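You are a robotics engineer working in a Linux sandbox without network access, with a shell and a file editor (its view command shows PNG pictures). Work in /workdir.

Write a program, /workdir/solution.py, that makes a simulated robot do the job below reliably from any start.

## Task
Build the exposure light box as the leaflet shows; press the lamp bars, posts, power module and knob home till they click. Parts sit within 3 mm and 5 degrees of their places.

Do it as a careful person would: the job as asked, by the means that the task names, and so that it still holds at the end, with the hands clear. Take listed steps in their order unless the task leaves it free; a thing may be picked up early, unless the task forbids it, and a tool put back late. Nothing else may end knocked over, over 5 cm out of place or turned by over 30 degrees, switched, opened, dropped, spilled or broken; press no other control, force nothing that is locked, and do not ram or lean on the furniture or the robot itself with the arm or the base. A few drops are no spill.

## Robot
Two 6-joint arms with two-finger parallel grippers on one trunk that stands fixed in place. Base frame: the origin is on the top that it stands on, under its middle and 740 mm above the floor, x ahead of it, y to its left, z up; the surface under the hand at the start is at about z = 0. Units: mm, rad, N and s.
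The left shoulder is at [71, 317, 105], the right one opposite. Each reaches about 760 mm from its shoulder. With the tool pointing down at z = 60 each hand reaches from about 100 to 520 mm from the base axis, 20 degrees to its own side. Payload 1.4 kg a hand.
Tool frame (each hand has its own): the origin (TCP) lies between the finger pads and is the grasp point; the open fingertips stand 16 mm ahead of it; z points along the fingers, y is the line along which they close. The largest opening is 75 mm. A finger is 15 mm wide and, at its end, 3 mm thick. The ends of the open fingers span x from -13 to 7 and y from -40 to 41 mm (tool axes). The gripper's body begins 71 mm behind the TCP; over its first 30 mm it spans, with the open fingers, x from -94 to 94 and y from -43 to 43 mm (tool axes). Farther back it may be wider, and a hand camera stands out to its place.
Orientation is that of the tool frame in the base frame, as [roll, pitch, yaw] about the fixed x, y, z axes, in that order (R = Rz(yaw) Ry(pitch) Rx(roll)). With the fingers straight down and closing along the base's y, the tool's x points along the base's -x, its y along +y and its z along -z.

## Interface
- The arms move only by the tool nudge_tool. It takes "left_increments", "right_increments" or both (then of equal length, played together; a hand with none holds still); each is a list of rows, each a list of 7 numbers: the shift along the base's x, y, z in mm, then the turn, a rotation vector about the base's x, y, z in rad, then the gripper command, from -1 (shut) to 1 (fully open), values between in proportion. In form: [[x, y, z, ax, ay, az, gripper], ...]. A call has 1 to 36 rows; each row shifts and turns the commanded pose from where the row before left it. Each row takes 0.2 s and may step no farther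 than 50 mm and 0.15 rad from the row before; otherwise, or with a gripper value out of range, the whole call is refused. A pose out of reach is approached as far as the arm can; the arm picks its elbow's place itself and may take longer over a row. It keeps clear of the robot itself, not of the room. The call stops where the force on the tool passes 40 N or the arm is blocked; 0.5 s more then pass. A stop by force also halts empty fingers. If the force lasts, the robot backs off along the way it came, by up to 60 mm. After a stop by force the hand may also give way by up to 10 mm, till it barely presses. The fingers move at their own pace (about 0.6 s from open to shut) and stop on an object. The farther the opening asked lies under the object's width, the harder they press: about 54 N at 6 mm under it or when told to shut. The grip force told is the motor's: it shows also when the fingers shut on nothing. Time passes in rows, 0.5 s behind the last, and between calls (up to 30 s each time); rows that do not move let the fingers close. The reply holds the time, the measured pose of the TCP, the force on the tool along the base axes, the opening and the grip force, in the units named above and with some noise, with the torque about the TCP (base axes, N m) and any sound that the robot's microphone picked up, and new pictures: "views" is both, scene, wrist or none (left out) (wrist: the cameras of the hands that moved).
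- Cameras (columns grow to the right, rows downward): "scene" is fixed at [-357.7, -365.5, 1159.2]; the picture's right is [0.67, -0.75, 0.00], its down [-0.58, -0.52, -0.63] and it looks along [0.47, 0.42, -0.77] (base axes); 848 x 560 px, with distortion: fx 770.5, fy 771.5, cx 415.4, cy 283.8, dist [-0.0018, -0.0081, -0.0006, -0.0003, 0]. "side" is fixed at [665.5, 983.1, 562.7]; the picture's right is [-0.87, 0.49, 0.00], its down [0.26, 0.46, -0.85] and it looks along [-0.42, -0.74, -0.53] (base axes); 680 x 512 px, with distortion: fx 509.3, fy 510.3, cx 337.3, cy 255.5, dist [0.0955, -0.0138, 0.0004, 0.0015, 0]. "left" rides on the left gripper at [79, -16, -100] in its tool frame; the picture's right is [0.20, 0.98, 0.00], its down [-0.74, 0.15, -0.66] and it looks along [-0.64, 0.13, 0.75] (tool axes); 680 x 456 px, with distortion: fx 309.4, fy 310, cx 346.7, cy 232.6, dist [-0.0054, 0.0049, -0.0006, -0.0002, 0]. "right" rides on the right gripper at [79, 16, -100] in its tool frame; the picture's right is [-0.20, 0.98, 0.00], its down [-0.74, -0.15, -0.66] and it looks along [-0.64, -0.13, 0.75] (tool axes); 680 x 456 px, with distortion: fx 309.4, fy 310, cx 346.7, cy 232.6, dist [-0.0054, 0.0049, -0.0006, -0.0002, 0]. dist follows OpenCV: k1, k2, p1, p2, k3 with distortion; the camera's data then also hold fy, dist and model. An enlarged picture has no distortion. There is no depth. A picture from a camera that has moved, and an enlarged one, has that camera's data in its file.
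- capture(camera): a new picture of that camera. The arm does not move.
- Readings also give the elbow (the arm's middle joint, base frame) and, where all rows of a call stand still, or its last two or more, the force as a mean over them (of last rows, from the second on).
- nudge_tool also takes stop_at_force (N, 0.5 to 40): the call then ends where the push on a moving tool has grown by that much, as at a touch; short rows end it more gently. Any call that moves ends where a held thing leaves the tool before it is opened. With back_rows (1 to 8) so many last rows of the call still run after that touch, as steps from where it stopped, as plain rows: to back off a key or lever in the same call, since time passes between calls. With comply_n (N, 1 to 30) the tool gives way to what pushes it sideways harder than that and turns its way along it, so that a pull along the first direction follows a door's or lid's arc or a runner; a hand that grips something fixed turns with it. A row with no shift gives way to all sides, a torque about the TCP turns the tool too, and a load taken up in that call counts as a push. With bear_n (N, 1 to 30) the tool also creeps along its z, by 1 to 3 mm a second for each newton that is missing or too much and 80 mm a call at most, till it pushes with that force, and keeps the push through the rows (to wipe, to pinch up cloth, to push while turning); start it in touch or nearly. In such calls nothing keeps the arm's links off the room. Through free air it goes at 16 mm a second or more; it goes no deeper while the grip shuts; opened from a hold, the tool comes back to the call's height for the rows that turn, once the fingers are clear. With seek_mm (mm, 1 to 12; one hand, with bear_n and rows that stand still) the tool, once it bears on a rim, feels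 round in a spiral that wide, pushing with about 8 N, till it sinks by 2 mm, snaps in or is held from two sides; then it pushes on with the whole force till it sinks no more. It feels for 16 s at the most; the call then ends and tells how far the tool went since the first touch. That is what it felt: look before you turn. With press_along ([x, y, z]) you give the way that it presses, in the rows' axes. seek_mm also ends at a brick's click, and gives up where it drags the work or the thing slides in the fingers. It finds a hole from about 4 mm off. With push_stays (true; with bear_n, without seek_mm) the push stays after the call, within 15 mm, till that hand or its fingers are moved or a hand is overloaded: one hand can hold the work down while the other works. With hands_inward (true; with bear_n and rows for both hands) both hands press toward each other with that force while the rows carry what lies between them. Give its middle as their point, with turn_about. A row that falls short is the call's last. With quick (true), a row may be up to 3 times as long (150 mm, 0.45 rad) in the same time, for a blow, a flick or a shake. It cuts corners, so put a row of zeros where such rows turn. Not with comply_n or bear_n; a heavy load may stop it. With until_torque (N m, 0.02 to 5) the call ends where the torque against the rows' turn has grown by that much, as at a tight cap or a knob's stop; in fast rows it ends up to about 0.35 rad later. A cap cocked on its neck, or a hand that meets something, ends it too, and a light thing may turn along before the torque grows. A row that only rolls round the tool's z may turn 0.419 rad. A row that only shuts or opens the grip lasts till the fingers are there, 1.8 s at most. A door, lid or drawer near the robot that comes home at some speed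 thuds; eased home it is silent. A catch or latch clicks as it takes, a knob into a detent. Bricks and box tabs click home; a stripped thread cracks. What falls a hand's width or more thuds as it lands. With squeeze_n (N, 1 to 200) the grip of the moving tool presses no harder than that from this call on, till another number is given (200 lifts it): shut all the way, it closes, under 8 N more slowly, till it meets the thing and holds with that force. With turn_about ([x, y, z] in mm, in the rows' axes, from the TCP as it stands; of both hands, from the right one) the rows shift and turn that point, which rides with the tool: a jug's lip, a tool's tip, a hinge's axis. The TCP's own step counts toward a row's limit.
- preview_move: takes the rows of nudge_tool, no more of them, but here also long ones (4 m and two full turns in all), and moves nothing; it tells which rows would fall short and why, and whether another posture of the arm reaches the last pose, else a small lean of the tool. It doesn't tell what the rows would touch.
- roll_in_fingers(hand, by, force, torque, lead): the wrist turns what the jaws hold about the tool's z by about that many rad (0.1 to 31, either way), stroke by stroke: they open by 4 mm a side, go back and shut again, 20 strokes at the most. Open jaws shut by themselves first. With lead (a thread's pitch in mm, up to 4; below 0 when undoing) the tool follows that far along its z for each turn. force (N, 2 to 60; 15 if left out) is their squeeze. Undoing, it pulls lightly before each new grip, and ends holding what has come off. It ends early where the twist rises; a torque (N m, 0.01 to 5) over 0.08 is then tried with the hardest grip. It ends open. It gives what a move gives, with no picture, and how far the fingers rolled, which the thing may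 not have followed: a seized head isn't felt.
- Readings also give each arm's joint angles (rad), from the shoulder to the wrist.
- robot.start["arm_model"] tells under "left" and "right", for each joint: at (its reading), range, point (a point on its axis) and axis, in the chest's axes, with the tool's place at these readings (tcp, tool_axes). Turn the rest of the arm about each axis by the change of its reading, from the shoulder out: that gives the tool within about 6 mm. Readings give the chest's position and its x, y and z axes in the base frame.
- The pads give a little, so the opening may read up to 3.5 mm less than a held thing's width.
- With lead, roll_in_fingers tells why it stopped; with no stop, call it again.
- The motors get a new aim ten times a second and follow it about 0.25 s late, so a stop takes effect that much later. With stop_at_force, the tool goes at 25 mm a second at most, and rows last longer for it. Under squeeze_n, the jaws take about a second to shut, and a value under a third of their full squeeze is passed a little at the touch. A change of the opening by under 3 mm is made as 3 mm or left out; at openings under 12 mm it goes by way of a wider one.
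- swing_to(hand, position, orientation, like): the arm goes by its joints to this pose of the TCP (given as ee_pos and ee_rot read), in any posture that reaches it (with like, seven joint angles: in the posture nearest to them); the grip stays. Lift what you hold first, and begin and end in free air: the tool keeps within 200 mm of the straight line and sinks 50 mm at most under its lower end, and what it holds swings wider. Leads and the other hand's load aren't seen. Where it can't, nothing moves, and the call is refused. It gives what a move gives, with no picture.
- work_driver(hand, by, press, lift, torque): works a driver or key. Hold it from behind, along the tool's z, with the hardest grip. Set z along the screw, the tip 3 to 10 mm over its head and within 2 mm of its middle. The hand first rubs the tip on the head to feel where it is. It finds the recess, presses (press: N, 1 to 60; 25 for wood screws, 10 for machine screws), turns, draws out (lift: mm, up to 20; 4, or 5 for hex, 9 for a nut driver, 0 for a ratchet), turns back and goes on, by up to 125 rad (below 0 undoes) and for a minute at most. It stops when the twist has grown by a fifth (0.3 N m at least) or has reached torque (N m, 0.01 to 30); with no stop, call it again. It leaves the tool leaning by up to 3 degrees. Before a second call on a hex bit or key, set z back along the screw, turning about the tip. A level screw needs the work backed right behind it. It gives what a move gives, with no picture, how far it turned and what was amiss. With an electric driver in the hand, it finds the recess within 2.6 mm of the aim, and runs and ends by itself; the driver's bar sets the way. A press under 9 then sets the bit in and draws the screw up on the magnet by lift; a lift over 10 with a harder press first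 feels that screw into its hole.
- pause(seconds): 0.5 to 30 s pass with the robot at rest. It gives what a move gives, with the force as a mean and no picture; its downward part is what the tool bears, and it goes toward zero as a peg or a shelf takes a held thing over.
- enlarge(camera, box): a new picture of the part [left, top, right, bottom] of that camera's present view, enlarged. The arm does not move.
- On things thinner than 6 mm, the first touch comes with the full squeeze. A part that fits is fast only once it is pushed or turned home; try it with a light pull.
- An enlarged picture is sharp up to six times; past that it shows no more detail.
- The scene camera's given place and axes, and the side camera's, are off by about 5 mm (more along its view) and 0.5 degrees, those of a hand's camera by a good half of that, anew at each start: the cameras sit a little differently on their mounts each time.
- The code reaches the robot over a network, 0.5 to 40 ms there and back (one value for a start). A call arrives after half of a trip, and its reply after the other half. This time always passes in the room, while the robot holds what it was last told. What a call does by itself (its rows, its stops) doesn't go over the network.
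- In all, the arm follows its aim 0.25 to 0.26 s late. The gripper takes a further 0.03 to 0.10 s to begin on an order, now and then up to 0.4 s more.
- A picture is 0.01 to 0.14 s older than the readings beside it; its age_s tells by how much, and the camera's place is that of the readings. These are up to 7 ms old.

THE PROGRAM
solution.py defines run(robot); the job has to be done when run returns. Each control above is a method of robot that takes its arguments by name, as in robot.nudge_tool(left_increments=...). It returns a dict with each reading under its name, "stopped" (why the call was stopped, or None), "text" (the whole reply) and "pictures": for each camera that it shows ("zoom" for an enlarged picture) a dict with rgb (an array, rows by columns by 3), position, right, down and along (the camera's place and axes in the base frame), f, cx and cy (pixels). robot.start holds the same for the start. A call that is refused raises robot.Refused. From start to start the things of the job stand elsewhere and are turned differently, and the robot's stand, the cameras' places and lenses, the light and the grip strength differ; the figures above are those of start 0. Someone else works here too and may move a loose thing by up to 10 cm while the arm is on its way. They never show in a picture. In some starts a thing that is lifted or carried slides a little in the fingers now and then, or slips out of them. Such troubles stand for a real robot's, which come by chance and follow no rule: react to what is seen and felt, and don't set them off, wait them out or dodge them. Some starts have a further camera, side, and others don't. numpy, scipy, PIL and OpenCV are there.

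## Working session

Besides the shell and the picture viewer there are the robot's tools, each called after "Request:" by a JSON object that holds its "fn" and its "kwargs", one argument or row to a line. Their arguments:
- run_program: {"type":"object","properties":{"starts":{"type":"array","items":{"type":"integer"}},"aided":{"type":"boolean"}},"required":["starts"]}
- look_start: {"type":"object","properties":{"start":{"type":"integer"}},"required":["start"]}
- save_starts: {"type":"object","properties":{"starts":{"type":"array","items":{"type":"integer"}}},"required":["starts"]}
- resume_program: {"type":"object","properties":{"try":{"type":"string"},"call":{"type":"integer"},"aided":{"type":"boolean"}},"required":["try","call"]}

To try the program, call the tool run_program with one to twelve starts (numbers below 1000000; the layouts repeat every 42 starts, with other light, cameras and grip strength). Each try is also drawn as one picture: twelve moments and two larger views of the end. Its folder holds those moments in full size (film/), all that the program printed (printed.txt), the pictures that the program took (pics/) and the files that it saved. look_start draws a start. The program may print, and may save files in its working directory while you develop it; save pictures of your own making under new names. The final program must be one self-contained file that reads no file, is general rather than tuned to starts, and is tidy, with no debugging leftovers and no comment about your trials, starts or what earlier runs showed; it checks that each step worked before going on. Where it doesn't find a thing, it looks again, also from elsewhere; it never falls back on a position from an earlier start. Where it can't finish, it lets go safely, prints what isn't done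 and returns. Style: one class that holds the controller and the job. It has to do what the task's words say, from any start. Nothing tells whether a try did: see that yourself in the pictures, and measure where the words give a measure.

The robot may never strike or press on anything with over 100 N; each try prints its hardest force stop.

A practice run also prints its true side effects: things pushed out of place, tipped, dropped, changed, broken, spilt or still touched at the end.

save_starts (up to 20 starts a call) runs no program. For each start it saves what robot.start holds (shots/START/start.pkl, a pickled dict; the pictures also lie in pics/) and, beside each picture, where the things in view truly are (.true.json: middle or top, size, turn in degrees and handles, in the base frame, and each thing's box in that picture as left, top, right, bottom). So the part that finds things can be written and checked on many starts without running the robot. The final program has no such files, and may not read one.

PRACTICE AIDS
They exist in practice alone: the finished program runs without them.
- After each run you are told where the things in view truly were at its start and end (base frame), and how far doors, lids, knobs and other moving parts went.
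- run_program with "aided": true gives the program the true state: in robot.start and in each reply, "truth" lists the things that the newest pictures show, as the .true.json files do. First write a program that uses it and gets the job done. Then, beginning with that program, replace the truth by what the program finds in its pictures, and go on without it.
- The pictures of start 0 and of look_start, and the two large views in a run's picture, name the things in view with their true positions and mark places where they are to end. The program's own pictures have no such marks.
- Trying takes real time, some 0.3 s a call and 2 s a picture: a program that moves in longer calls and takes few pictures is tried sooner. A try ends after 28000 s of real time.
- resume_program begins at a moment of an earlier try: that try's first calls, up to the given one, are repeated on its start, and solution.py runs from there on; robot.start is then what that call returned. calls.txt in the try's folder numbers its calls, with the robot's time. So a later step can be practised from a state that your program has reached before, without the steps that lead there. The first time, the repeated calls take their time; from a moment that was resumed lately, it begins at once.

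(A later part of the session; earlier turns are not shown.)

```bash
cd /workdir && cat src/c_kit.py
```

```text
# ---------------------------------------------------------------- the kit
# Kit axes: the origin is on the table under the middle of the box, x runs along the lamp slots, y to the back.

MAT_TOP, PLATE_TOP, POST_TOP = 9.0, 33.0, 93.0
MAT = solid(0, -64, 0, MAT_TOP, 880, 336)
TABLE = solid(0, -95, -40, 0, 1480, 800)
SLOTS = (54, 18, -18, -54)
CORNERS = ((-105, 80), (105, 80), (-105, -80), (105, -80))
POCKET, SHAFT = (-55, -120), (70, -120)
LEAFLET = (pose((0, 115, 0), rot(EX * -0.52)), np.array([solid(0, 40, 0, 300, 420, 80)]))
PLATE = solid(0, -25, 0, PLATE_TOP, 240, 240)
BACK_WALL = solid(0, 340, 0, 1500, 3000, 100)
MAST = np.array([solid(0, 0, 0, 50, 106, 66), solid(0, 0, 0, 50, 72, 100), solid(0, 0, 0, 110, 90, 84),
                 solid(-100, 0, 100, 900, 276, 68), solid(-100, 0, 560, 900, 270, 170)])


def plate_shape():
    top = rim(0, -25, PLATE_TOP, 240, 240, tone=DARKER, step=4)
    edges = [top[0], top[1], top[3]] + rim(*POCKET, PLATE_TOP, 71.9, 29.6, wall=-1, tone=DARKER)
    for y in SLOTS:
        edges += rim(0, y, PLATE_TOP, 152, 17.8, wall=-1, tone=DARKER, step=4)
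        for x in (-64, 64):
            edges += rim(x, y, PLATE_TOP - 4.4, 8, 8, wall=0, tone=DARKER, step=1.5)
    for x, y in CORNERS:
        edges += rim(x, y, PLATE_TOP, 11, 11, wall=-1, tone=DARKER, step=2)
    boxes = [solid(0, y, MAT_TOP, PLATE_TOP, 240, 18) for y in (-72, -36, 0, 36, 72)]
    boxes += [solid(x, -25, MAT_TOP, PLATE_TOP, 44, 240) for x in (-98, 98)]
    return shape(edges, boxes + [solid(0, -25, MAT_TOP, 28, 240, 240)], [('white', solid(0, -25, 30, 34, 240, 240))])


def bar_shape():
    edges, body = block(0, 0, 1.5, 16, 150, 16), solid(0, 0, 0, 16, 150, 16)
    for x in range(-63, 64, 18):
        edges += rim(x, 0, 17.2, 6.1, 6.1, tone=DARKER, step=1.5, trim=0.7)
    return shape(edges, [body], [('purple', body)])


def module_shape():
    edges, body = block(0, 0, 2.2, 24, 70, 28, step=2), solid(0, 0, 0, 24, 70, 28)
    for k in range(-4, 5):
        edges += rim(6 * k, 0, 24, 2.35, 20.3, wall=0, tone=DARKER, step=4, trim=0.6)
    return shape(edges, [body], [('green', body)])


def knob_shape():
    edges = ring(0, 0, 0, 15, up=-1) + ring(0, 0, 19.5, 13.85) + barrel(0, 0, 0, 15, 15)
    edges += ring(0, 0, 0, 3.4, wall=-1, up=-1, tone=DARKER)
    boxes = [solid(0, 0, 0, 19.5, 19.5, 19.5), solid(0, 0, 0, 19, 26, 9), solid(0, 0, 0, 19, 9, 26)]
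    return shape(edges, boxes, [('red', solid(0, 0, 0, 19.5, 23, 23))])


def post_shape():
    edges = barrel(0, 0, 73, 78, 3, step=1.2) + ring(0, 0, 81.2, 1.8) + block(0, 0, 0, 12, 10, 10, step=2)[4:]
    boxes = [solid(0, 0, 0, 12, 10, 10), solid(0, 0, 12, 72, 8, 8), solid(0, 0, 72, 81, 4.4, 4.4)]
    for i, j in itertools.product((-6.375, 6.375), repeat=2):
        edges += block(i, j, 12, 72, 7.25, 7.25, step=2.2)[:8]
        a, b = EX * np.sign(i), EY * np.sign(j)
        for at, face, other, tone in ((10 * (a + b), a, b, ANY), (10 * a + 2.75 * b, a, -b, DARKER),
                                      (10 * b + 2.75 * a, b, -a, DARKER)):
            up = np.cross(face, other) * 30
            edges.append(edge(at + EZ * 42 - up, at + EZ * 42 + up, face, other, tone, 2.2))
        boxes.append(solid(i, j, 12, 72, 7.25, 7.25))
    return shape(edges, boxes, [('metal', solid(0, 0, 12, 72, 20, 20))])


def wall_shape(length, colour):
    body = solid(0, 0, 0, 59, length, 4)
    return shape(block(0, 0, 2, 59, length, 4, step=2.5, trim=0.6), [body], [(colour, body)])


def glass_shape():
    edges = block(0, 0, 0, 15.5, 230, 180, step=4) + rim(0, 0, 15.5, 192.1, 142.2, wall=-1, step=4)
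    edges += rim(0, 0, 3, 192.1, 142.2, wall=-1, step=12)
    for x, y in CORNERS:
        edges += ring(x, y, 15.5, 3.8, wall=-1, tone=DARKER)
    boxes = [solid(0, y, 0, 15.5, 230, 19) for y in (-80.5, 80.5)]
    boxes += [solid(x, 0, 0, 15.5, 19, 180) for x in (-105.5, 105.5)]
    return shape(edges, boxes, [('grey', box) for box in boxes])


def lid_shape():
    edges = block(0, 0, 8, 16, 189, 139) + block(0, 0, 16, 38, 70.5, 15.6, step=2, trim=3)
    handle = solid(0, 0, 16, 38, 70.5, 15.6)
    return shape(edges, [solid(0, 0, 0, 16, 189, 139), handle],
                 [('wood', solid(0, 0, 12, 16, 189, 139)), ('black', handle)])


# A colour is a list of soft bounds (weights, none at, full at) on the logarithms of green, red/green and blue/green.
COLOURS = {
    'white': [((1, 0, 0), -0.65, -0.35), ((0, 1, -1), 0.4, 0.2), ((0, 1, 1), -0.4, -0.2), ((0, 1, 1), 0.4, 0.2)],
    'purple': [((0, 0, 1), 0.15, 0.35), ((0, 1, 0), 0, 0.12)],
    'green': [((0, 1, 0), -0.18, -0.3), ((0, 0.44, -1), -0.045, 0.015)],
    'red': [((0, 1, 1), 0.35, 0.65), ((0, 0, 1), 0.2, 0.05)],
    'orange': [((0, 1, 0), 0.2, 0.33), ((0, 0.6, 1), 0.05, -0.1)],
    'wood': [((0, 0, 1), -0.2, -0.26), ((0, 1, 0), 0.3, 0.22), ((0, 1, 0), 0.03, 0.1)],
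    'black': [((1, 0, 0), -0.9, -1.2), ((0, 1, 0), -0.17, -0.08), ((0, 1, 0), 0.38, 0.25), ((0, 0, 1), 0.25, 0.14)],
    'grey': [((1, 0, 0), -1.5, -1.2), ((1, 0, 0), -0.1, -0.25), ((0, 1, 1), -0.1, -0.04), ((0, 1, 1), 0.22, 0.12),
             ((0, 0, 1), -0.05, 0.01)],
    'metal': [((1, 0, 0), -1.9, -1.4), ((1, 0, 0), -0.1, -0.35), ((0, 1, 0), -0.1, -0.05), ((0, 1, -1), 0.45, 0.3),
              ((0, 1, 1), 0.4, 0.2)],
}


def colour_share(name, rgb):
    """How much colours, with the plate's white at 1, look like the named one (0 to 1)."""
    tone = np.log(np.maximum(rgb, 0) + 0.03) @ np.float32([[0, 1, 0], [1, -1, -1], [0, 0, 1]])
    return np.prod([np.clip((tone @ np.float32(w) - none) / (full - none), 0, 1) for w, none, full in COLOURS[name]], 0)


# ---------------------------------------------------------------- the gripper

FINGER_Z = (-62, -50, -38, -25, 0, 16)
FINGER_BACK = (-94, -94, -65, -45, -21, -7)
FINGER_THICK = (23, 23, 17.5, 12.5, 6.5, 3)
FINGER_FRONT, FULL_OPEN, PLAY, HOVER = 6.5, 75.0, 7.0, 6.0
TWISTS = list(itertools.product((0, 0.1, -0.1, 0.2, -0.2, 0.3, -0.3), (0, 0.15, -0.15, 0.3, -0.3, 0.55, -0.55)))


def hand_balls():
    """The gripper as balls in tool axes: x, y, z, radius, and how each moves with half of the opening."""
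    balls = []
    for z in (14.5, 10, 4, -4, -14, -26, -40, -54):
        back, r = np.interp(z, FINGER_Z, FINGER_BACK), np.interp(z, FINGER_Z, FINGER_THICK) / 2
        for x, side in itertools.product(np.linspace(back + r, FINGER_FRONT - r, 3 if z > -20 else 4), (-1, 1)):
            balls.append((x, side * r, z, r, side))
    balls += [(x, y, -76, 14, 0) for x in (-83, -57, -31, -5) for y in (-32, 0, 32)]
    balls += [(-44, 0, z, 32, 0) for z in (-108, -138, -168)] + [(-82, 0, -100, 17, 0)]
    return np.array(balls + [(x, 0, -117, 15, 0) for x in (10, 35, 60)] + [(88, y, -110, 17, 0) for y in (-17, 17)])


HAND = hand_balls()
HAND_CORE = np.flatnonzero(HAND[:, 3] > 6).tolist() + [0, 1, 4, 5]
ARM_BALLS = ([(0, (0, 0, 30), 50), (1, (0, 0, 0), 52)] + [(1, (0, 0, z), 40) for z in (60, 110, 160, 210)]
             + [(2, (0, 0, 0), 56), (2, (45, 0, 45), 88)] + [(2, (x, 0, 56), 42) for x in (145, 195, 245)]
             + [(3, (35, 0, 45), 36), (3, (72, 0, 68), 42)])


def robot_balls(hand, q, opening):
    """Middles and radii of the balls that cover an arm (first those of the gripper), and the tool's pose."""
    places, turns, T = chain(hand, q)
    local = HAND[:, :3] + np.outer(HAND[:, 4], EY) * opening / 2
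    arm = np.stack([places[..., j, :] + turns[..., j, :, :] @ np.array(at, float) for j, at, _ in ARM_BALLS], -2)
    middles = np.concatenate([local @ np.swapaxes(T[..., :3, :3], -1, -2) + T[..., None, :3, 3], arm], -2)
    return middles, np.r_[HAND[:, 3], [b[2] for b in ARM_BALLS]], T


def finger_boxes(opening):
    """The fingers as stacks of boxes in tool axes."""
    z = np.array([16, 11, 5, -2, -10, -20, -32, -45, -62])
    back, thick = (np.interp((z[1:] + z[:-1]) / 2 - 1, FINGER_Z, v) for v in (FINGER_BACK, FINGER_THICK))
    return np.array([solid((b + FINGER_FRONT) / 2, side * (opening + t + 0.6) / 2, low, high + 0.6,
                           FINGER_FRONT - b + 2, t + 1)
                     for side in (-1, 1) for b, t, low, high in zip(back, thick, z[1:], z)])


def opening_for(width, twist=(0, 0, 0)):
    """The opening that clears a part's width, when the fingers meet it askew by a twist."""
    skew = np.linalg.norm(twist, axis=-1)
    return np.minimum(width / np.cos(skew) + 22 * np.tan(skew) + PLAY, FULL_OPEN)


def tools_at(T, grasps, twist):
    """Tool poses of grasps on a part at pose T, rolled and turned about their pads by a twist."""
    tools = T @ grasps
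    if twist.any():
        pads = tools[:, :3] @ np.r_[PAD, 1]
        roll = Rotation.from_rotvec(twist[0] * unit(np.cross(tools[:, :3, 1], EZ))).as_matrix()
        tools[:, :3, :3] = rot(EZ * twist[2]) @ roll @ tools[:, :3, :3]
        tools[:, :3, 3] = pads - tools[:, :3, :3] @ PAD
    return tools


def grasps_on(hull, rests, box, axis, spots, weight=0.0, lean=np.pi, penalty=0.0):
    """Ways to pinch a box of a part across one axis, with the pads' ends at the given spots."""
    box, close = np.array(box), np.eye(3)[axis]
    pad = np.array([(x, 0, z) for z in np.arange(-9, 16, 2.0) for x in np.arange(-20.5, FINGER_FRONT, 2.0)
                    if x > np.interp(z, FINGER_Z, FINGER_BACK)])
    body, hand = HAND[HAND[:, 2] < -50], HAND[:, :3] + np.outer(HAND[:, 4], EY) * box[3 + axis]
    found = []
    for spot, angle, side in itertools.product(spots, np.radians(np.arange(-170, 181, 10)), (1, -1)):
        z = rot(close * angle) @ (-EZ if axis < 2 else EY)
        R = np.array([np.cross(close * side, z), close * side, z]).T
        G = pose(np.array(spot) - R @ PAD, R)
        touch = carry(G, pad)[box_distance(carry(G, pad), box) < 0]
        above = max((carry(rest @ G, hand)[:, 2] - HAND[:, 3]).min() for rest in rests)
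        if abs(angle) > lean or len(touch) < 14 or above < -6:
            continue
        if min((box_distance(carry(G, body[:, :3]), b) - body[:, 3]).min() for b in hull) > 3:
            lever = touch.mean(0) - box[:3]
            cost = 25 / len(touch) + 0.7 * angle ** 2 * (axis < 2) + weight * np.hypot(*lever[:2]) + penalty
            found.append(np.r_[G.ravel(), 2 * box[3 + axis], cost])
    return found


def kind(name, form, seats, entry, clicks, grasps, bite=2.2, hull=None, turns=2, rests=(), tilts=(), stands=True,
         floats=False, heavy=False):
    """A sort of part.

    entry: how far it goes into its seat; bite: how much of that shows that it fits; turns: its symmetry;
    rests: the quarter rolls in which it can also lie; tilts: by how many degrees it may lean toward the robot
    on entering; stands: whether it may be set down bare; floats: whether its seat leaves it much play;
    heavy: whether it can be lifted only with a square grip in line with its middle.
    """
    hull = form.boxes if hull is None else np.array(hull)
    rests = [pose(-EZ * (skin(hull) @ R[2]).min(), R) for R in about(0, np.array((0, *rests)) * np.pi / 2)]
    g = np.array([row for how in grasps for row in grasps_on(hull, rests, *how)])
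    return Record(name=name, form=form, seats=[flat(*s) for s in seats], entry=entry, bite=bite, clicks=clicks,
                  hull=hull, skin=skin(hull), middle=(skin(hull).min(0) + skin(hull).max(0)) / 2,
                  sole=skin(hull)[skin(hull)[:, 2] < 1], tilts=np.radians((0, *tilts)), stands=stands, floats=floats,
                  heavy=heavy, grasps=g[:, :16].reshape(-1, 4, 4), widths=g[:, 16], costs=g[:, 17],
                  turns=np.array([flat(0, 0, 0, 2 * np.pi * k / turns) for k in range(turns)]), rests=rests)


def kit_kinds():
    """The parts in the leaflet's order."""
    bar, module, glass, lid = bar_shape(), module_shape(), glass_shape(), lid_shape()
    knob, post = solid(0, 0, 0, 20, 30, 30), solid(0, 0, 12, 72, 20, 20)
    along = lambda xs, zs, y=0: [(x, y, z) for x in xs for z in zs]

    def wall(name, length, colour, seats):
        form = wall_shape(length, colour)
        spots = along(np.linspace(-1, 1, 7) * (length / 2 - 28), (41, 51))
        return kind(name, form, seats, 60, False, [(form.boxes[0], 1, spots, 0.006, 1.45)],
                    bite=4, rests=(1,), tilts=(2, 4, 7, 10, 13, 16, 20), stands=False)

    return [
        kind('lamp bar', bar, [(0, y, PLATE_TOP - 5) for y in SLOTS], 5, True,
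             [(bar.boxes[0], 1, along((-44, -22, 0, 22, 44), (11.5, 13, 14.5)), 0.02),
              (bar.boxes[0], 1, along((-60, -30, 0, 30, 60), (3, 12)), 0.03, np.pi, 0.5),
              (bar.boxes[0], 2, [(x, y, 8) for x in (-60, -30, 0, 30, 60) for y in (-5, 5)], 0.03, np.pi, 1)],
             rests=(1, 2, 3), tilts=(2, 4, 5.5)),
        kind('power module', module, [(*POCKET, PLATE_TOP - 7)], 7, True,
             [(module.boxes[0], 1, along((-12, 0, 12), (10, 14, 17)), 0.03),
              (module.boxes[0], 2, [(0, -7, 12), (0, 7, 12)], 0, np.pi, 1)], rests=(1, 2, 3)),
        kind('timer knob', knob_shape(), [(*SHAFT, PLATE_TOP + 1)], 12, True,
             [(knob, 1, along((0,), (9, 11.5)))], hull=[solid(0, 0, 0, 20, 29, 29)], turns=24, rests=(1, 2, 3)),
        kind('corner post', post_shape(), [(x, y, PLATE_TOP - 12) for x, y in CORNERS], 12, True,
             [(post, 1, along((0,), (40, 50, 60)))], turns=4, rests=(1, 3), tilts=(2,),
             hull=[post, solid(0, 0, 0, 12, 10, 10), solid(0, 0, 72, 81, 6, 6)]),
        wall('long wall', 200, 'black', [(0, y, PLATE_TOP) for y in (80, -80)]),
        wall('short wall', 150, 'orange', [(x, 0, PLATE_TOP, np.pi / 2) for x in (-105, 105)]),
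        kind('glass top', glass, [(0, 0, POST_TOP)], 9, False,
             [(glass.boxes[0], 1, along((-76, -40, 0, 40, 76), (12.5, 14, 15.5), -80.5), 0.08, 1.3),
              (glass.boxes[2], 0, [(-105.5, y, z) for y in (-52, -26, 0, 26, 52) for z in (12.5, 14, 15.5)],
               0.08, 1.3, 0.4)], bite=5, hull=[*glass.boxes, solid(0, 0, 0, 6, 192, 142)], floats=True, heavy=True),
        kind('pressure lid', lid, [(0, 0, POST_TOP + 6)], 10, False,
             [(lid.boxes[1], 1, along((-18, 0, 18), (25, 28)), 0.03, 1.3),
              (lid.boxes[1], 0, along((0,), (24, 27)), 0.03, 1.3, 0.8)], bite=5, tilts=(2, 4, 7), floats=True),
    ]


def kit_racks(kinds):
    """The racks that posts and walls come in: each one's shape when filled, its own boxes, and what stands where."""
    post, long_wall, short_wall = kinds[3:6]
    strip, combs = [(0, 0, 0, 14, 28, 197)], [(x, 0, 0, 18, 14, 130) for x in (-50, 50)]
    racks = []
    for blocks, sorts, pitch in ((combs, [short_wall] * 2 + [long_wall] * 2, 34), (strip, [post] * 4, 55)):
        members = [(sort, np.array([0, (k - 1.5) * pitch, 2])) for k, sort in enumerate(sorts)]
        bare = shape(sum((block(*b) for b in blocks), []), [solid(*b) for b in blocks], [])
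        racks.append((grouped([(bare, np.zeros(3))] + [(sort.form, at) for sort, at in members]), bare.boxes, members))
    return racks


def tilted(sort, T, axis, angle):
    """Pose T leant about a level axis, with the part's lowest point kept at its height."""
    leant = turned(T, np.r_[0, 0, 0, axis * angle], carry(T, sort.middle) * (1, 1, 0) + EZ * lowest(sort, T))
    return shifted(leant, EZ * (lowest(sort, T) - lowest(sort, leant)))


def lowest(sort, T):
    return carry(T, sort.skin)[:, 2].min()


def ground(P):
    """The height of the table, the mat or the plate under points."""
    on = lambda box: (np.abs(P[..., :2] - box[:2]) < box[3:5]).all(-1)
    return np.maximum(on(MAT) * MAT_TOP, on(PLATE) * PLATE_TOP)


def laid(sort, T):
    """The pose in which a part that is about level at T comes to rest on the ground, across a step if need be."""
    middle = carry(T, sort.middle)
    P = carry(T, skin(sort.hull, 8))
    P = P[P[:, 2] < P[:, 2].min() + 1]
    levers = np.c_[np.ones(len(P)), np.cross(P - middle, EZ)[:, :2]]
    x = linprog((1, 0, 0), -levers, P[:, 2] - ground(P), bounds=[(None, None), (-0.45, 0.45), (-0.45, 0.45)]).x
    return turned(T, np.r_[0, 0, x, 0], middle)


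def at_rest(sort, T):
    """The pose in which a part comes to rest when let go at T."""
    up = max((T[:3, :3] @ rest[2, :3] for rest in sort.rests), key=lambda v: v[2])
    tip = unit(np.cross(up, EZ)) * np.arccos(min(up[2], 1))
    return laid(sort, turned(T, np.r_[0, 0, 0, tip], carry(T, sort.middle)))
```

```bash
cd /workdir && cat src/d_vision.py src/e_search.py
```

```text
# ---------------------------------------------------------------- pictures

# Doubts about a pose, as shifts and turns in kit axes.
ROUGHLY, CLOSELY = (5, 5, 1.5, 0.04, 0.04, 0.1), (2, 2, 1.5, 0.03, 0.03, 0.03)
HAND_DOUBT, FIXED_DOUBT = np.diag(np.repeat((2.2, 0.007), 3)), np.diag(np.repeat((1.2, 0.002), 3))


def shot_of(picture):
    """A picture with its camera's data and its colour gradients, which are kept in hundredths."""
    axes = np.array([picture[k] for k in ('right', 'down', 'along')], float).T
    image = cv2.GaussianBlur(np.asarray(picture['rgb'], np.float32), (0, 0), 0.8)
    gx, gy = (cv2.Sobel(image, -1, *order, scale=12.5).round().astype(np.int16) for order in ((1, 0), (0, 1)))
    dist = picture.get('dist')
    return Record(pose=pose(picture['position'], Rotation.from_matrix(axes).as_matrix()),
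                  focal=np.array([picture['f'], picture.get('fy') or picture['f']]),
                  centre=np.array([picture['cx'], picture['cy']]) - 0.5,
                  dist=np.zeros(5) if dist is None else np.array(dist, float),
                  image=image.round().astype(np.uint8), gx=gx, gy=gy, size=np.array(image.shape[1::-1]),
                  hidden=np.zeros(image.shape[:2], np.uint8), bodies=[],
                  noise=max(0.35, float(np.percentile(np.linalg.norm(gx[::3, ::3] / 100, axis=2), 40))),
                  white=np.percentile(image[::4, ::4], 95, axis=(0, 1)).astype(np.float32) + 1)


def project(shot, P):
    """Pixels of points in the camera's axes."""
    xy = P[..., :2] / np.maximum(P[..., 2:], 1.0)
    x, y = np.clip(xy[..., 0], -2, 2), np.clip(xy[..., 1], -2, 2)
    k1, k2, p1, p2, k3 = shot.dist
    r = np.minimum(x * x + y * y, 2.2)
    bend = np.stack([2 * p1 * x * y + p2 * (r + 2 * x * x), 2 * p2 * x * y + p1 * (r + 2 * y * y)], -1)
    return (xy * (1 + r * (k1 + r * (k2 + r * k3)))[..., None] + bend) * shot.focal + shot.centre


def fineness(shot, point):
    """Pixels per mm at a point."""
    return shot.focal[0] / np.linalg.norm(point - shot.pose[:3, 3], axis=-1)


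def sample(image, uv, mode=cv2.INTER_LINEAR):
    """The image's values at pixels uv (rows, columns, 2)."""
    return cv2.remap(image, np.ascontiguousarray(np.clip(uv, -9999, 9999), np.float32), None, mode)


def in_view(shot, P, border=4, cover=2):
    """Which points, in the camera's axes, lie in the picture and aren't behind an arm (2) or also a finger (1)."""
    uv = project(shot, P)
    ok = (P[..., 2] > 25) & (uv >= border).all(-1) & (uv < shot.size - border - 1).all(-1)
    px = np.where(ok[..., None], uv + 0.5, 0).astype(int)
    return ok & (shot.hidden[px[..., 1], px[..., 0]] < cover)


def free_share(eye, P, bodies, shrink=0.25):
    """The share of each line of sight, from eye to the points P, that comes before bodies, given as (pose, boxes)."""
    free = np.ones(len(P))
    for T, boxes in bodies:
        back = inv(T)
        o = carry(back, eye)
        d = carry(back, P) - o
        d = 1 / np.where(np.abs(d) < 1e-9, 1e-9, d)[:, None]
        mid, half = (boxes[:, :3] - o) * d, (boxes[:, 3:] - shrink) * np.abs(d)
        near, far = (mid - half).max(-1), (mid + half).min(-1)
        free = np.minimum(free, np.where((near < far) & (far > 0), near, 1).min(-1))
    return free


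def blocked(eye, P, bodies):
    return free_share(eye, P, bodies) < 1


def showing(shot, form, T, bodies=()):
    """Indices of the edge points of a shape at pose T that the picture should show."""
    eye = shot.pose[:3, 3]
    sight = unit(carry(inv(T), eye) - form.points)
    a, b = (sight * form.face).sum(1), (sight * form.other).sum(1)
    outline = (a * b < 0) & ((np.maximum(a, b) > 0.03) | form.smooth)
    crease = (np.minimum(a, b) >= 0) & (np.maximum(a, b) > 0.15) & ~form.smooth
    ok = (outline | crease) & (np.abs((sight * form.along).sum(1)) < 0.97)
    ok &= in_view(shot, carry(inv(shot.pose) @ T, form.points))
    i = np.flatnonzero(ok)
    return i[~blocked(eye, carry(T, form.points[i]), [(T, form.boxes), *shot.bodies, *bodies])]


def drawn(shot, form, index, T):
    """Pixels and picture normals of edge points, for the shape's pose T in the camera's axes."""
    P = carry(T, form.points[index])
    uv = project(shot, P)
    t = unit(project(shot, P + 0.2 * form.along[index] @ T[:3, :3].T) - uv)
    return uv, np.c_[-t[:, 1], t[:, 0]]


def edge_profiles(shot, form, index, C, reach):
    """How clearly an edge of the right direction lies at each pixel across the edge points, up to reach pixels off.

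    Also gives the exact offsets of those edges, and how much each point counts, which is less where they crowd.
    """
    uv, normal = drawn(shot, form, index, C)
    steps = np.arange(-np.ceil(reach) - 1, np.ceil(reach) + 2)
    at = uv[:, None] + steps[:, None] * normal[:, None]
    gx, gy = (sample(g, at, cv2.INTER_CUBIC) / 100 for g in (shot.gx, shot.gy))
    nx, ny = normal[:, :1, None], normal[:, 1:, None]
    across, along = gx * nx + gy * ny, gy * nx - gx * ny
    tone = form.tone[index]
    strength = np.where(tone.any(1)[:, None], (across * tone[:, None]).sum(2), np.linalg.norm(across, axis=2))
    clean = np.maximum(strength - 1.2 * np.linalg.norm(along, axis=2) - 1.2 * shot.noise, 0)[:, 1:-1]
    low, mid, high = strength[:, :-2], strength[:, 1:-1], strength[:, 2:]
    offsets = steps[1:-1] + np.clip(0.5 * (high - low) / np.maximum(2 * mid - low - high, 1e-6), -1, 1)
    spacing = np.linalg.norm(np.diff(uv, axis=0), axis=1)
    return (clean / (clean + 4 * shot.noise + 2) * (mid >= low) * (mid > high), offsets,
            np.minimum(np.r_[spacing, 5], np.r_[5, spacing]).clip(0, 5) / 5)


def match_edges(shot, form, index, C, reach):
    """For each edge point, the offset and the clearness of the best picture edge within reach, and its weight."""
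    clear, offsets, room = edge_profiles(shot, form, index, C, reach)
    best = np.arange(len(index)), (clear * np.exp(-0.7 * (offsets / reach) ** 2)).argmax(1)
    return offsets[best], clear[best], room


def linearised(views, x):
    """For each view that shows its shape: what to match, its pixels per mm, and how far its edges move with x.

    A view is (shot, shape, function from the unknowns x to the shape's pose, bodies that may hide it).
    """
    for shot, form, place, bodies in views:
        back, T = inv(shot.pose), place(x)
        index = showing(shot, form, T, bodies)
        if len(index) > 1:
            uv, normal = drawn(shot, form, index, back @ T)
            near = np.array([back @ place(x + d) for d in np.eye(len(x)) * 1e-4])
            P = form.points[index] @ np.swapaxes(near[:, :3, :3], 1, 2) + near[:, None, :3, 3]
            slopes = ((project(shot, P) - uv) * normal).sum(2).T / 1e-4
            yield (shot, form, index, back @ T), shot.focal[0] / np.linalg.norm(P[0].mean(0)), slopes


def hunt(views, spread):
    """The unknowns, anywhere within about twice their spread, that put most edges of the shapes on picture edges."""
    random, tables = np.random.default_rng(0), []
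    for match, _, slopes in linearised(views, np.zeros(len(spread))):
        reach = int(np.clip(2.5 * np.linalg.norm(slopes * spread, axis=1).max(), 3, 150))
        clear, _, room = edge_profiles(*match, reach)
        some = random.permutation(len(room))[:350]
        votes = np.minimum(3 * clear[some], 1) * room[some, None] * len(room) / len(some)
        tables.append((np.float32(votes), np.float32(slopes[some] * spread), reach))
    best = np.zeros((1, len(spread)), np.float32)
    for scatter, keep in ((1.2, 40), (0.3, 12), (0.12, 4), (0.05, 1)):
        tries = best[random.integers(len(best), size=1200)] + scatter * random.normal(size=(1200, len(spread)))
        tries = np.vstack([best, np.float32(tries)])
        score = -0.5 * (tries ** 2).sum(1)
        for votes, slopes, reach in tables:
            width = 2 * int(max(1, reach * scatter / 25)) + 1
            votes = cv2.blur(cv2.dilate(votes, np.ones((1, width))), (width, 1))
            at = np.clip(tries @ slopes.T + reach + 0.5, 0, 2 * reach).astype(int)
            score += votes[np.arange(len(votes)), at].sum(1)
        best = tries[np.argsort(-score)[:keep]]
    return best[0] * spread


def fit_edges(views, spread, reaches, x=0):
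    """Fits unknowns x, of the given spread about zero, to picture edges within each reach (mm) in turn.

    Gives x and its covariance.
    """
    information = prior = np.diag(np.asarray(spread, float) ** -2)
    x = x + np.zeros(len(prior))
    for reach in reaches:
        rows = []
        for match, scale, slopes in linearised(views, x):
            pixels = max(2.0, reach * scale)
            offset, clear, room = match_edges(*match, pixels)
            rows.append(np.c_[offset, clear * room, np.full(len(room), pixels), slopes])
        if rows:
            (offset, weight, pixels), J, step = np.vstack(rows).T[:3], np.vstack(rows)[:, 3:], 0 * x
            for narrowing in np.geomspace(1, 6, 5):
                miss = (J @ step - offset) / np.maximum(pixels / narrowing, 0.5)
                w = weight / (1 + miss ** 2) ** 2 / np.maximum(1.0, pixels / 3) ** 2
                information = J.T @ (J * w[:, None]) + prior
                step = np.linalg.solve(information, J.T @ (w * offset) - prior @ x)
            x = x + step
    return x, inv(information)


def support(shot, form, T, bodies=()):
    """How much of a shape's edges shows, the share that the picture bears out, and the share of its right colour."""
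    index, C = showing(shot, form, T, bodies), inv(shot.pose) @ T
    if len(index) < 2:
        return 0.0, 0.0, 0.0
    slack = max(1.2, 0.4 * fineness(shot, T[:3, 3]))
    offset, clear, room = match_edges(shot, form, index, C, slack + 0.5)
    share = (np.minimum(clear * 4, 1) / (1 + (offset / slack) ** 4) * room).sum() / (room.sum() + 1)
    right = [[0.5]]
    for colour, box in form.paints:
        P = skin([box * (1, 1, 1, 0.8, 0.6, 0.6)], box[3:].max() / 5)
        P = P[in_view(shot, carry(C, P), cover=1) & ~blocked(shot.pose[:3, 3], carry(T, P), bodies)]
        if len(P):
            right.append(colour_share(colour, sample(shot.image, project(shot, carry(C, P))[None])[0] / shot.white))
    return room.sum(), share, np.concatenate(right).mean()


def convincing(fit, held=False):
    """Whether a fit is believed. Gloss can hide a part's colour; many good edges or a grip on it make up for that."""
    enough = 0.56 if fit.colour > 0.35 or held else 0.7 if fit.colour > 0.1 or fit.amount > 250 else 1
    return fit.amount > 25 and fit.share > enough


def credit(fit):
    """How well a fit is borne out; in doubt, a part is taken to stand upright."""
    return fit.evidence * (1 + 0.15 * fit.pose[2, 2])


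def examine(form, T, shots, bodies, spread, frame=None, carrier=None):
    """Fits a shape from a guess in the shots that show it best, each of which may be aimed a little off.

    spread is the doubt about the guess, in the frame or else about the shape's middle in kit axes. The guess
    shares the error of the camera named as its carrier. Gives the pose, also in each camera's axes,
    and how well the shots bear it out.
    """
    middle = carry(T, form.points.mean(0))
    worth = [len(showing(shot, form, T, bodies)) * min(fineness(shot, middle), 2.5) for shot in shots]
    shots = [shots[i] for i in np.argsort(worth)[::-1][:4] if worth[i] > 0]
    frame = pose(middle) if frame is None else frame
    local = inv(frame) @ T
    errors = [shot.doubt @ np.eye(6, 6 + 6 * len(shots), 6 + 6 * k) for k, shot in enumerate(shots)]
    shared = sum((e for e, shot in zip(errors, shots) if shot.name == carrier), np.zeros((6, 6 + 6 * len(shots))))
    place = lambda x, error=0: turned(nudged(frame, x[:6]) @ local, (error - shared) @ x, middle)
    views = [(shot, form, functools.partial(place, error=e), bodies) for e, shot in zip(errors, shots)]
    spread = np.r_[spread, np.ones(6 * len(shots))]
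    x, covariance = fit_edges(views, spread, (2.5, 1.5, 1, 0.5), hunt(views, spread))
    amount, share, colour = np.reshape([support(s, form, where(x), bodies) for s, _, where, _ in views], (-1, 3)).T
    shares = share.tolist()  # DEV
    share, colour = (float(amount @ v / (amount.sum() + 1)) for v in (share, colour))
    lever = np.array([motion(place(x), place(x + d)) / 1e-4 for d in np.eye(len(x)) * 1e-4])
    return Record(pose=place(x), seen={s.name: inv(s.pose) @ where(x) for s, _, where, _ in views},
                  views=[(s.name, round(a), round(h, 2), (e @ x)[:3].round(1).tolist()) for e, s, a, h in zip(errors, shots, amount, shares)],  # DEV
                  share=share, colour=colour, amount=amount.sum(), doubt=np.sqrt(np.diag(lever.T @ covariance @ lever)),
                  evidence=amount.sum() * (share - 0.5) * min(colour, 0.55))


def plan_view(shots, middle, half, cell, relief=True):
    """The pictures laid over each other as seen from above; with relief, heights count from the ground.

    Gives the cells' places as complex numbers, and a function of a height and a colour's name (or 'edge')
    that tells the spectrum of how much of it is there. An edge's direction counts twice in its phase.
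    """
    counts = [fft.next_fast_len(int(2 * h / cell)) for h in half]
    x, y = np.meshgrid(*[(c + (np.arange(n) - n / 2) * cell).astype(np.float32) for c, n in zip(middle, counts)])
    base = ground(np.dstack([x, y])) * relief

    @functools.lru_cache(2)
    def slices(z):
        found = []
        for shot in shots:
            P = carry(inv(shot.pose), np.dstack([x, y, base + z])).astype(np.float32)
            seen = cv2.erode(in_view(shot, P, cover=1).astype(np.uint8), np.ones((3, 3)))
            if seen.any():
                far = np.linalg.norm(P, axis=2)
                fine = shot.focal[0] / far
                image = cv2.GaussianBlur(shot.image, (0, 0), max(0.3, 0.3 * cell * np.median(fine[seen > 0])))
                weight = seen * (max(shot.pose[2, 3] - z, 1) / far) ** 2 * np.minimum(fine, 1)
                found.append((sample(image, project(shot, P)) / shot.white, weight.astype(np.float32)))
        return found

    @functools.lru_cache(None)
    def layer(z, what):
        total, weights = np.zeros(x.shape, np.complex64), 0.03
        for rgb, weight in slices(z):
            if what == 'edge':
                tone = np.log(rgb + 0.08)
                slope = (cv2.Scharr(tone, -1, 1, 0) + 1j * cv2.Scharr(tone, -1, 0, 1)) / 32
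                value = -(slope ** 2).sum(2) / ((np.abs(slope) ** 2).sum(2) + 0.008)
            else:
                value = colour_share(what, rgb)
            total, weights = total + value * weight, weights + weight
        return fft.fft2((total / weights).astype(np.complex64))

    return Record(places=x + 1j * y, layer=layer, cell=cell)


def probes(form, T, cell):
    """What a plan view shows of a shape at pose T: for each height and layer, places and their weights."""
    R, spot = T[:3, :3], lambda P: P[:, 0] + 1j * P[:, 1]
    P, along = carry(T, form.points), form.along @ R.T
    spacing = np.linalg.norm(np.diff(P, axis=0), axis=1)
    length = np.minimum(np.r_[spacing, 4], np.r_[4, spacing])
    length *= (np.maximum(form.face @ R[2], form.other @ R[2]) > 0.7) & (np.abs(along[:, 2]) < 0.7) & ~form.smooth
    level = np.round(P[:, 2] / 4) * 4
    found = [(z, 'edge', spot(P[level == z]), (spot(along).conj() ** 2 * length / length.sum())[level == z])
             for z in np.unique(level) if length[level == z].sum() > 0.12 * length.sum()]
    for colour in dict(form.paints):
        boxes = [box for name, box in form.paints if name == colour]
        low, high = np.percentile(carry(T, skin(boxes, 999)), (0, 100), axis=0)
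        z = np.round((0.25 * low[2] + 0.75 * high[2]) / 4) * 4
        grid = np.mgrid[low[0] - 12:high[0] + 12:cell / 2, low[1] - 12:high[1] + 12:cell / 2].reshape(2, -1).T
        local = carry(inv(T), np.c_[grid, np.full(len(grid), (low[2] + high[2]) / 2)])
        away = np.min([box_distance(local, box) for box in boxes], 0)
        inside, around = away < 0, (away > 4) & (away < 12)
        weight = (inside / inside.sum() - 0.6 * around / around.sum()) / len(dict(form.paints))
        found.append((z, colour, spot(grid)[inside | around], weight[inside | around]))
    return sorted(found, key=lambda probe: probe[0])


def sweep(plan, form, T, count, span=2 * np.pi):
    """The likeliest poses, with their scores, of a shape that lies as at T but shifted and turned on the table."""
    wanted, size = probes(form, T, plan.cell), plan.places.shape
    radius = np.linalg.norm(carry(T, form.points)[:, :2], axis=1).max()
    best, turn = np.full(size, -9.0), np.zeros(size)
    n = int(span * radius / (1.6 * plan.cell)) + 1
    for yaw in (np.arange(n) - (n - 1) / 2) * span / n:
        total = 0
        for z, what, at, weight in wanted:
            p = -at * np.exp(1j * yaw) / plan.cell
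            kernel = np.zeros(size, np.complex64)
            np.add.at(kernel, (np.round(p.imag).astype(int) % size[0], np.round(p.real).astype(int) % size[1]),
                      (weight * (np.exp(-2j * yaw) if what == 'edge' else 1)).astype(np.complex64))
            total = total + fft.fft2(kernel) * plan.layer(z, what)
        score = fft.ifft2(total).real
        turn[score > best] = yaw
        best = np.maximum(best, score)
    peaks = np.flatnonzero(best >= cv2.dilate(best, np.ones((5, 5))))
    return [(best.flat[i], flat(plan.places.flat[i].real, plan.places.flat[i].imag, 0, turn.flat[i]) @ T)
            for i in peaks[np.argsort(-best.flat[peaks])[:count]]]


def relief(bodies, middle, half):
    """A function that tells the height of all that is known under points, within a part of the table."""
    low, counts = np.subtract(middle, half) - 60, ((np.array(half) + 60) / 2).astype(int)
    cells = np.c_[low + 4 * np.indices(counts).reshape(2, -1).T, np.zeros(counts.prod())]
    heights = 1e6 * (1 - free_share(EZ * 1e6, cells, [(T, boxes[boxes[:, 2] < 200]) for T, boxes in bodies
                                                      if boxes[0, 2] < 200])).reshape(counts)
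    return lambda P: heights[tuple(np.moveaxis(np.clip((P[..., :2] - low) / 4 + 0.5, 0, counts - 1).astype(int), -1, 0))]


def sketch(shot, colour, bodies):
    """A shot redrawn without distortion at about 1 mm a pixel.

    Gives its projection matrix, its pixels per mm, and layers: the edges' doubled direction (two layers) and their
    strength, the share of a colour, and the depth to which the view is free.
    """
    centre = shot.pose[:3, :3] @ np.r_[(shot.size / 2 - shot.centre) / shot.focal, 1]
    fine = shot.focal[0] * max(-centre[2], 0.3) / shot.pose[2, 3]
    step = max(fine, 1)
    uv = np.dstack(np.meshgrid(*[np.arange(0, n, step) for n in shot.size]))
    rays = np.dstack([(uv - shot.centre) / shot.focal, np.ones(uv.shape[:2])]) * 3000
    rgb = sample(cv2.GaussianBlur(shot.image, (0, 0), 0.4 * step), project(shot, rays)) / shot.white
    slope = (cv2.Scharr(np.log(rgb + 0.08), -1, 1, 0) + 1j * cv2.Scharr(np.log(rgb + 0.08), -1, 0, 1)) / 32
    seen = in_view(shot, rays, 4 + 2 * step, 1)
    edges = -(slope ** 2).sum(2) / ((np.abs(slope) ** 2).sum(2) + 0.004) * seen
    free = free_share(shot.pose[:3, 3], carry(shot.pose, rays[1::4, 1::4].reshape(-1, 3)), bodies)
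    depth = cv2.resize(3000 * free.reshape(rays[1::4, 1::4].shape[:2]), seen.shape[::-1], interpolation=cv2.INTER_NEAREST)
    lens = np.vstack([np.c_[np.diag(shot.focal), shot.centre] / step, EZ])
    return Record(matrix=np.float32(lens @ inv(shot.pose)[:3]), eye=shot.pose[:3, 3], scale=fine / step,
                  depth=np.float32(depth * seen),
                  layers=np.dstack([edges.real, edges.imag, np.abs(edges), colour_share(colour, rgb)]).astype(np.float32))


def glimpse(view, layers, P):
    """A sketch's layers at points P (rows, columns, 3), with nothing where it doesn't see them; also their pixels."""
    h = P.reshape(-1, 3) @ view.matrix[:, :3].T + view.matrix[:, 3]
    uv, depth = (h[:, :2] / np.maximum(h[:, 2:], 1)).reshape(*P.shape[:2], 2), h[:, 2].reshape(P.shape[:2])
    seen = (depth > 25) & (depth < sample(view.depth, uv, cv2.INTER_NEAREST) + 12)
    return sample(layers, uv) * seen[..., None], uv.view(np.complex64)[..., 0], seen


def judge(form, views, height, blur, random):
    """A function that scores many poses of a shape at once by sketches, blurred by so many mm."""
    spacing = np.linalg.norm(np.diff(form.points, axis=0, append=0), axis=1).clip(0, 4) * (1 - 0.5 * form.smooth)
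    some = random.choice(len(spacing), 48 if blur > 2 else 120, p=spacing / spacing.sum())
    boxes = np.array([box for colour, box in form.paints if colour == form.paints[0][0]])
    boxes = boxes[np.arange(24) % len(boxes)]
    inside = boxes[:, :3] + boxes[:, 3:] * random.permuted(np.linspace([-0.85] * 3, 0.85, 24), axis=0)
    points = np.float32(np.vstack([inside, form.points[some], form.points[some] + form.along[some]]))
    stacks = []
    for view in views:
        layers = cv2.GaussianBlur(view.layers, (0, 0), max(blur * view.scale, 0.6))
        stacks.append(np.dstack([layers[..., :2] / (layers[..., 2:3] + 0.4 / blur),
                                 np.minimum(layers[..., 3], 0.7) - 0.3]))

    def score(T):
        R, shift = np.float32(T[:, :3, :3]), np.float32(T[:, None, :3, 3])
        P = points @ R.swapaxes(1, 2) + shift
        total, weight = 0, 0.3
        for view, layers in zip(views, stacks):
            values, at, seen = glimpse(view, layers, P)
            eye = ((np.float32(view.eye) - shift) @ R)[:, 0]
            a, b = (eye @ n[some].T > (n * form.points)[some].sum(1) for n in (form.face, form.other))
            shown = (a ^ b) + 0.5 * (a & b & ~form.smooth[some])
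            rim = slice(24, 24 + len(some))
            along = (at[:, rim.stop:] - at[:, rim]) ** 2
            edges = (values[:, rim, 0] * along.real + values[:, rim, 1] * along.imag) / (np.abs(along) + 0.01)
            total += (edges * shown).sum(1) / (shown.sum(1) + 1) + 1.5 * values[:, :24, 2].mean(1)
            weight += seen.mean(1)
        return total / np.sqrt(weight) - 3 * (P[:, :24, 2] < height(P[:, :24]) - 1).mean(1)

    return lambda T: np.concatenate([score(T[i:i + 2000]) for i in range(0, len(T), 2000)])


def rummage(sort, shots, bodies, middle, half, random):
    """The likeliest poses of a part that may lie any way up, on or against anything, in a part of the table."""
    form, height = sort.form, relief(bodies, middle, half)
    views = [sketch(shot, form.paints[0][0], bodies) for shot in shots]
    spots = np.float32(random.uniform(-1, 1, (400, 500, 3)) * (*half, 0) + (*middle, 0))
    spots[..., 2] = height(spots) + random.exponential(20, spots.shape[:2])
    looks = [glimpse(view, view.layers, spots) for view in views]
    odds = (sum(values[..., 3] for values, _, _ in looks) / (sum(seen for _, _, seen in looks) + 0.5)).ravel() ** 5 + 1e-9

    n = 16000
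    lean = random.normal(size=(n, 3)) * random.choice((0, 0.15, 0.6), (n, 1))
    R = (Rotation.from_rotvec(lean).as_matrix() @ about(2, random.uniform(-np.pi, np.pi, n))
         @ random.choice(sort.rests, n)[:, :3, :3])
    T, anchors = np.tile(np.eye(4), (n, 1, 1)), skin([form.paints[0][1] * (1, 1, 1, 0.5, 0.5, 0.5)], 5)
    T[:, :3, :3] = R
    T[:, :3, 3] = (random.choice(spots.reshape(-1, 3), n, p=odds / odds.sum())
                   - (R @ random.choice(anchors, n)[..., None])[..., 0])
    arms = np.sqrt(((sort.skin - sort.middle) ** 2).mean(0) @ (1 - np.eye(3)))
    for blur, keep, rounds in ((6, 120, 3), (3, 40, 5), (1.5, 14, 6)):
        score = judge(form, views, height, blur, random)
        T = distinct(sort, T[np.argsort(-score(T))], keep, 2 * blur)
        for scatter in np.geomspace(blur, blur / 3, rounds):
            d = random.normal(size=(len(T), 24, 6)) * scatter / np.r_[1, 1, 1, arms] * (np.arange(24)[:, None] > 0)
            steps = np.tile(np.eye(4), (len(T), 24, 1, 1))
            steps[..., :3, :3] = Rotation.from_rotvec(d[..., 3:].reshape(-1, 3)).as_matrix().reshape(len(T), 24, 3, 3)
            steps[..., :3, 3] = d[..., :3] + sort.middle - steps[..., :3, :3] @ sort.middle
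            tries = T[:, None] @ steps
            T = tries[np.arange(len(T)), score(tries.reshape(-1, 4, 4)).reshape(len(T), 24).argmax(1)]
    T = distinct(sort, T[np.argsort(-score(T))], 8, 6)
    return list(zip(score(T), T))


def distinct(sort, poses, count, apart):
    """The first so many poses in which a part fills space differently by some mm."""
    spread = np.sqrt(((sort.skin - sort.middle) ** 2).mean(0))
    R, kept = poses[:, :3, :3], []
    marks = np.c_[R @ sort.middle + poses[:, :3, 3], (R * spread @ R.swapaxes(1, 2)).reshape(-1, 9)]
    left = np.arange(len(poses))
    while len(left) and len(kept) < count:
        kept.append(left[0])
        left = left[np.linalg.norm(marks[left] - marks[left[0]], axis=1) > apart]
    return poses[kept]
```

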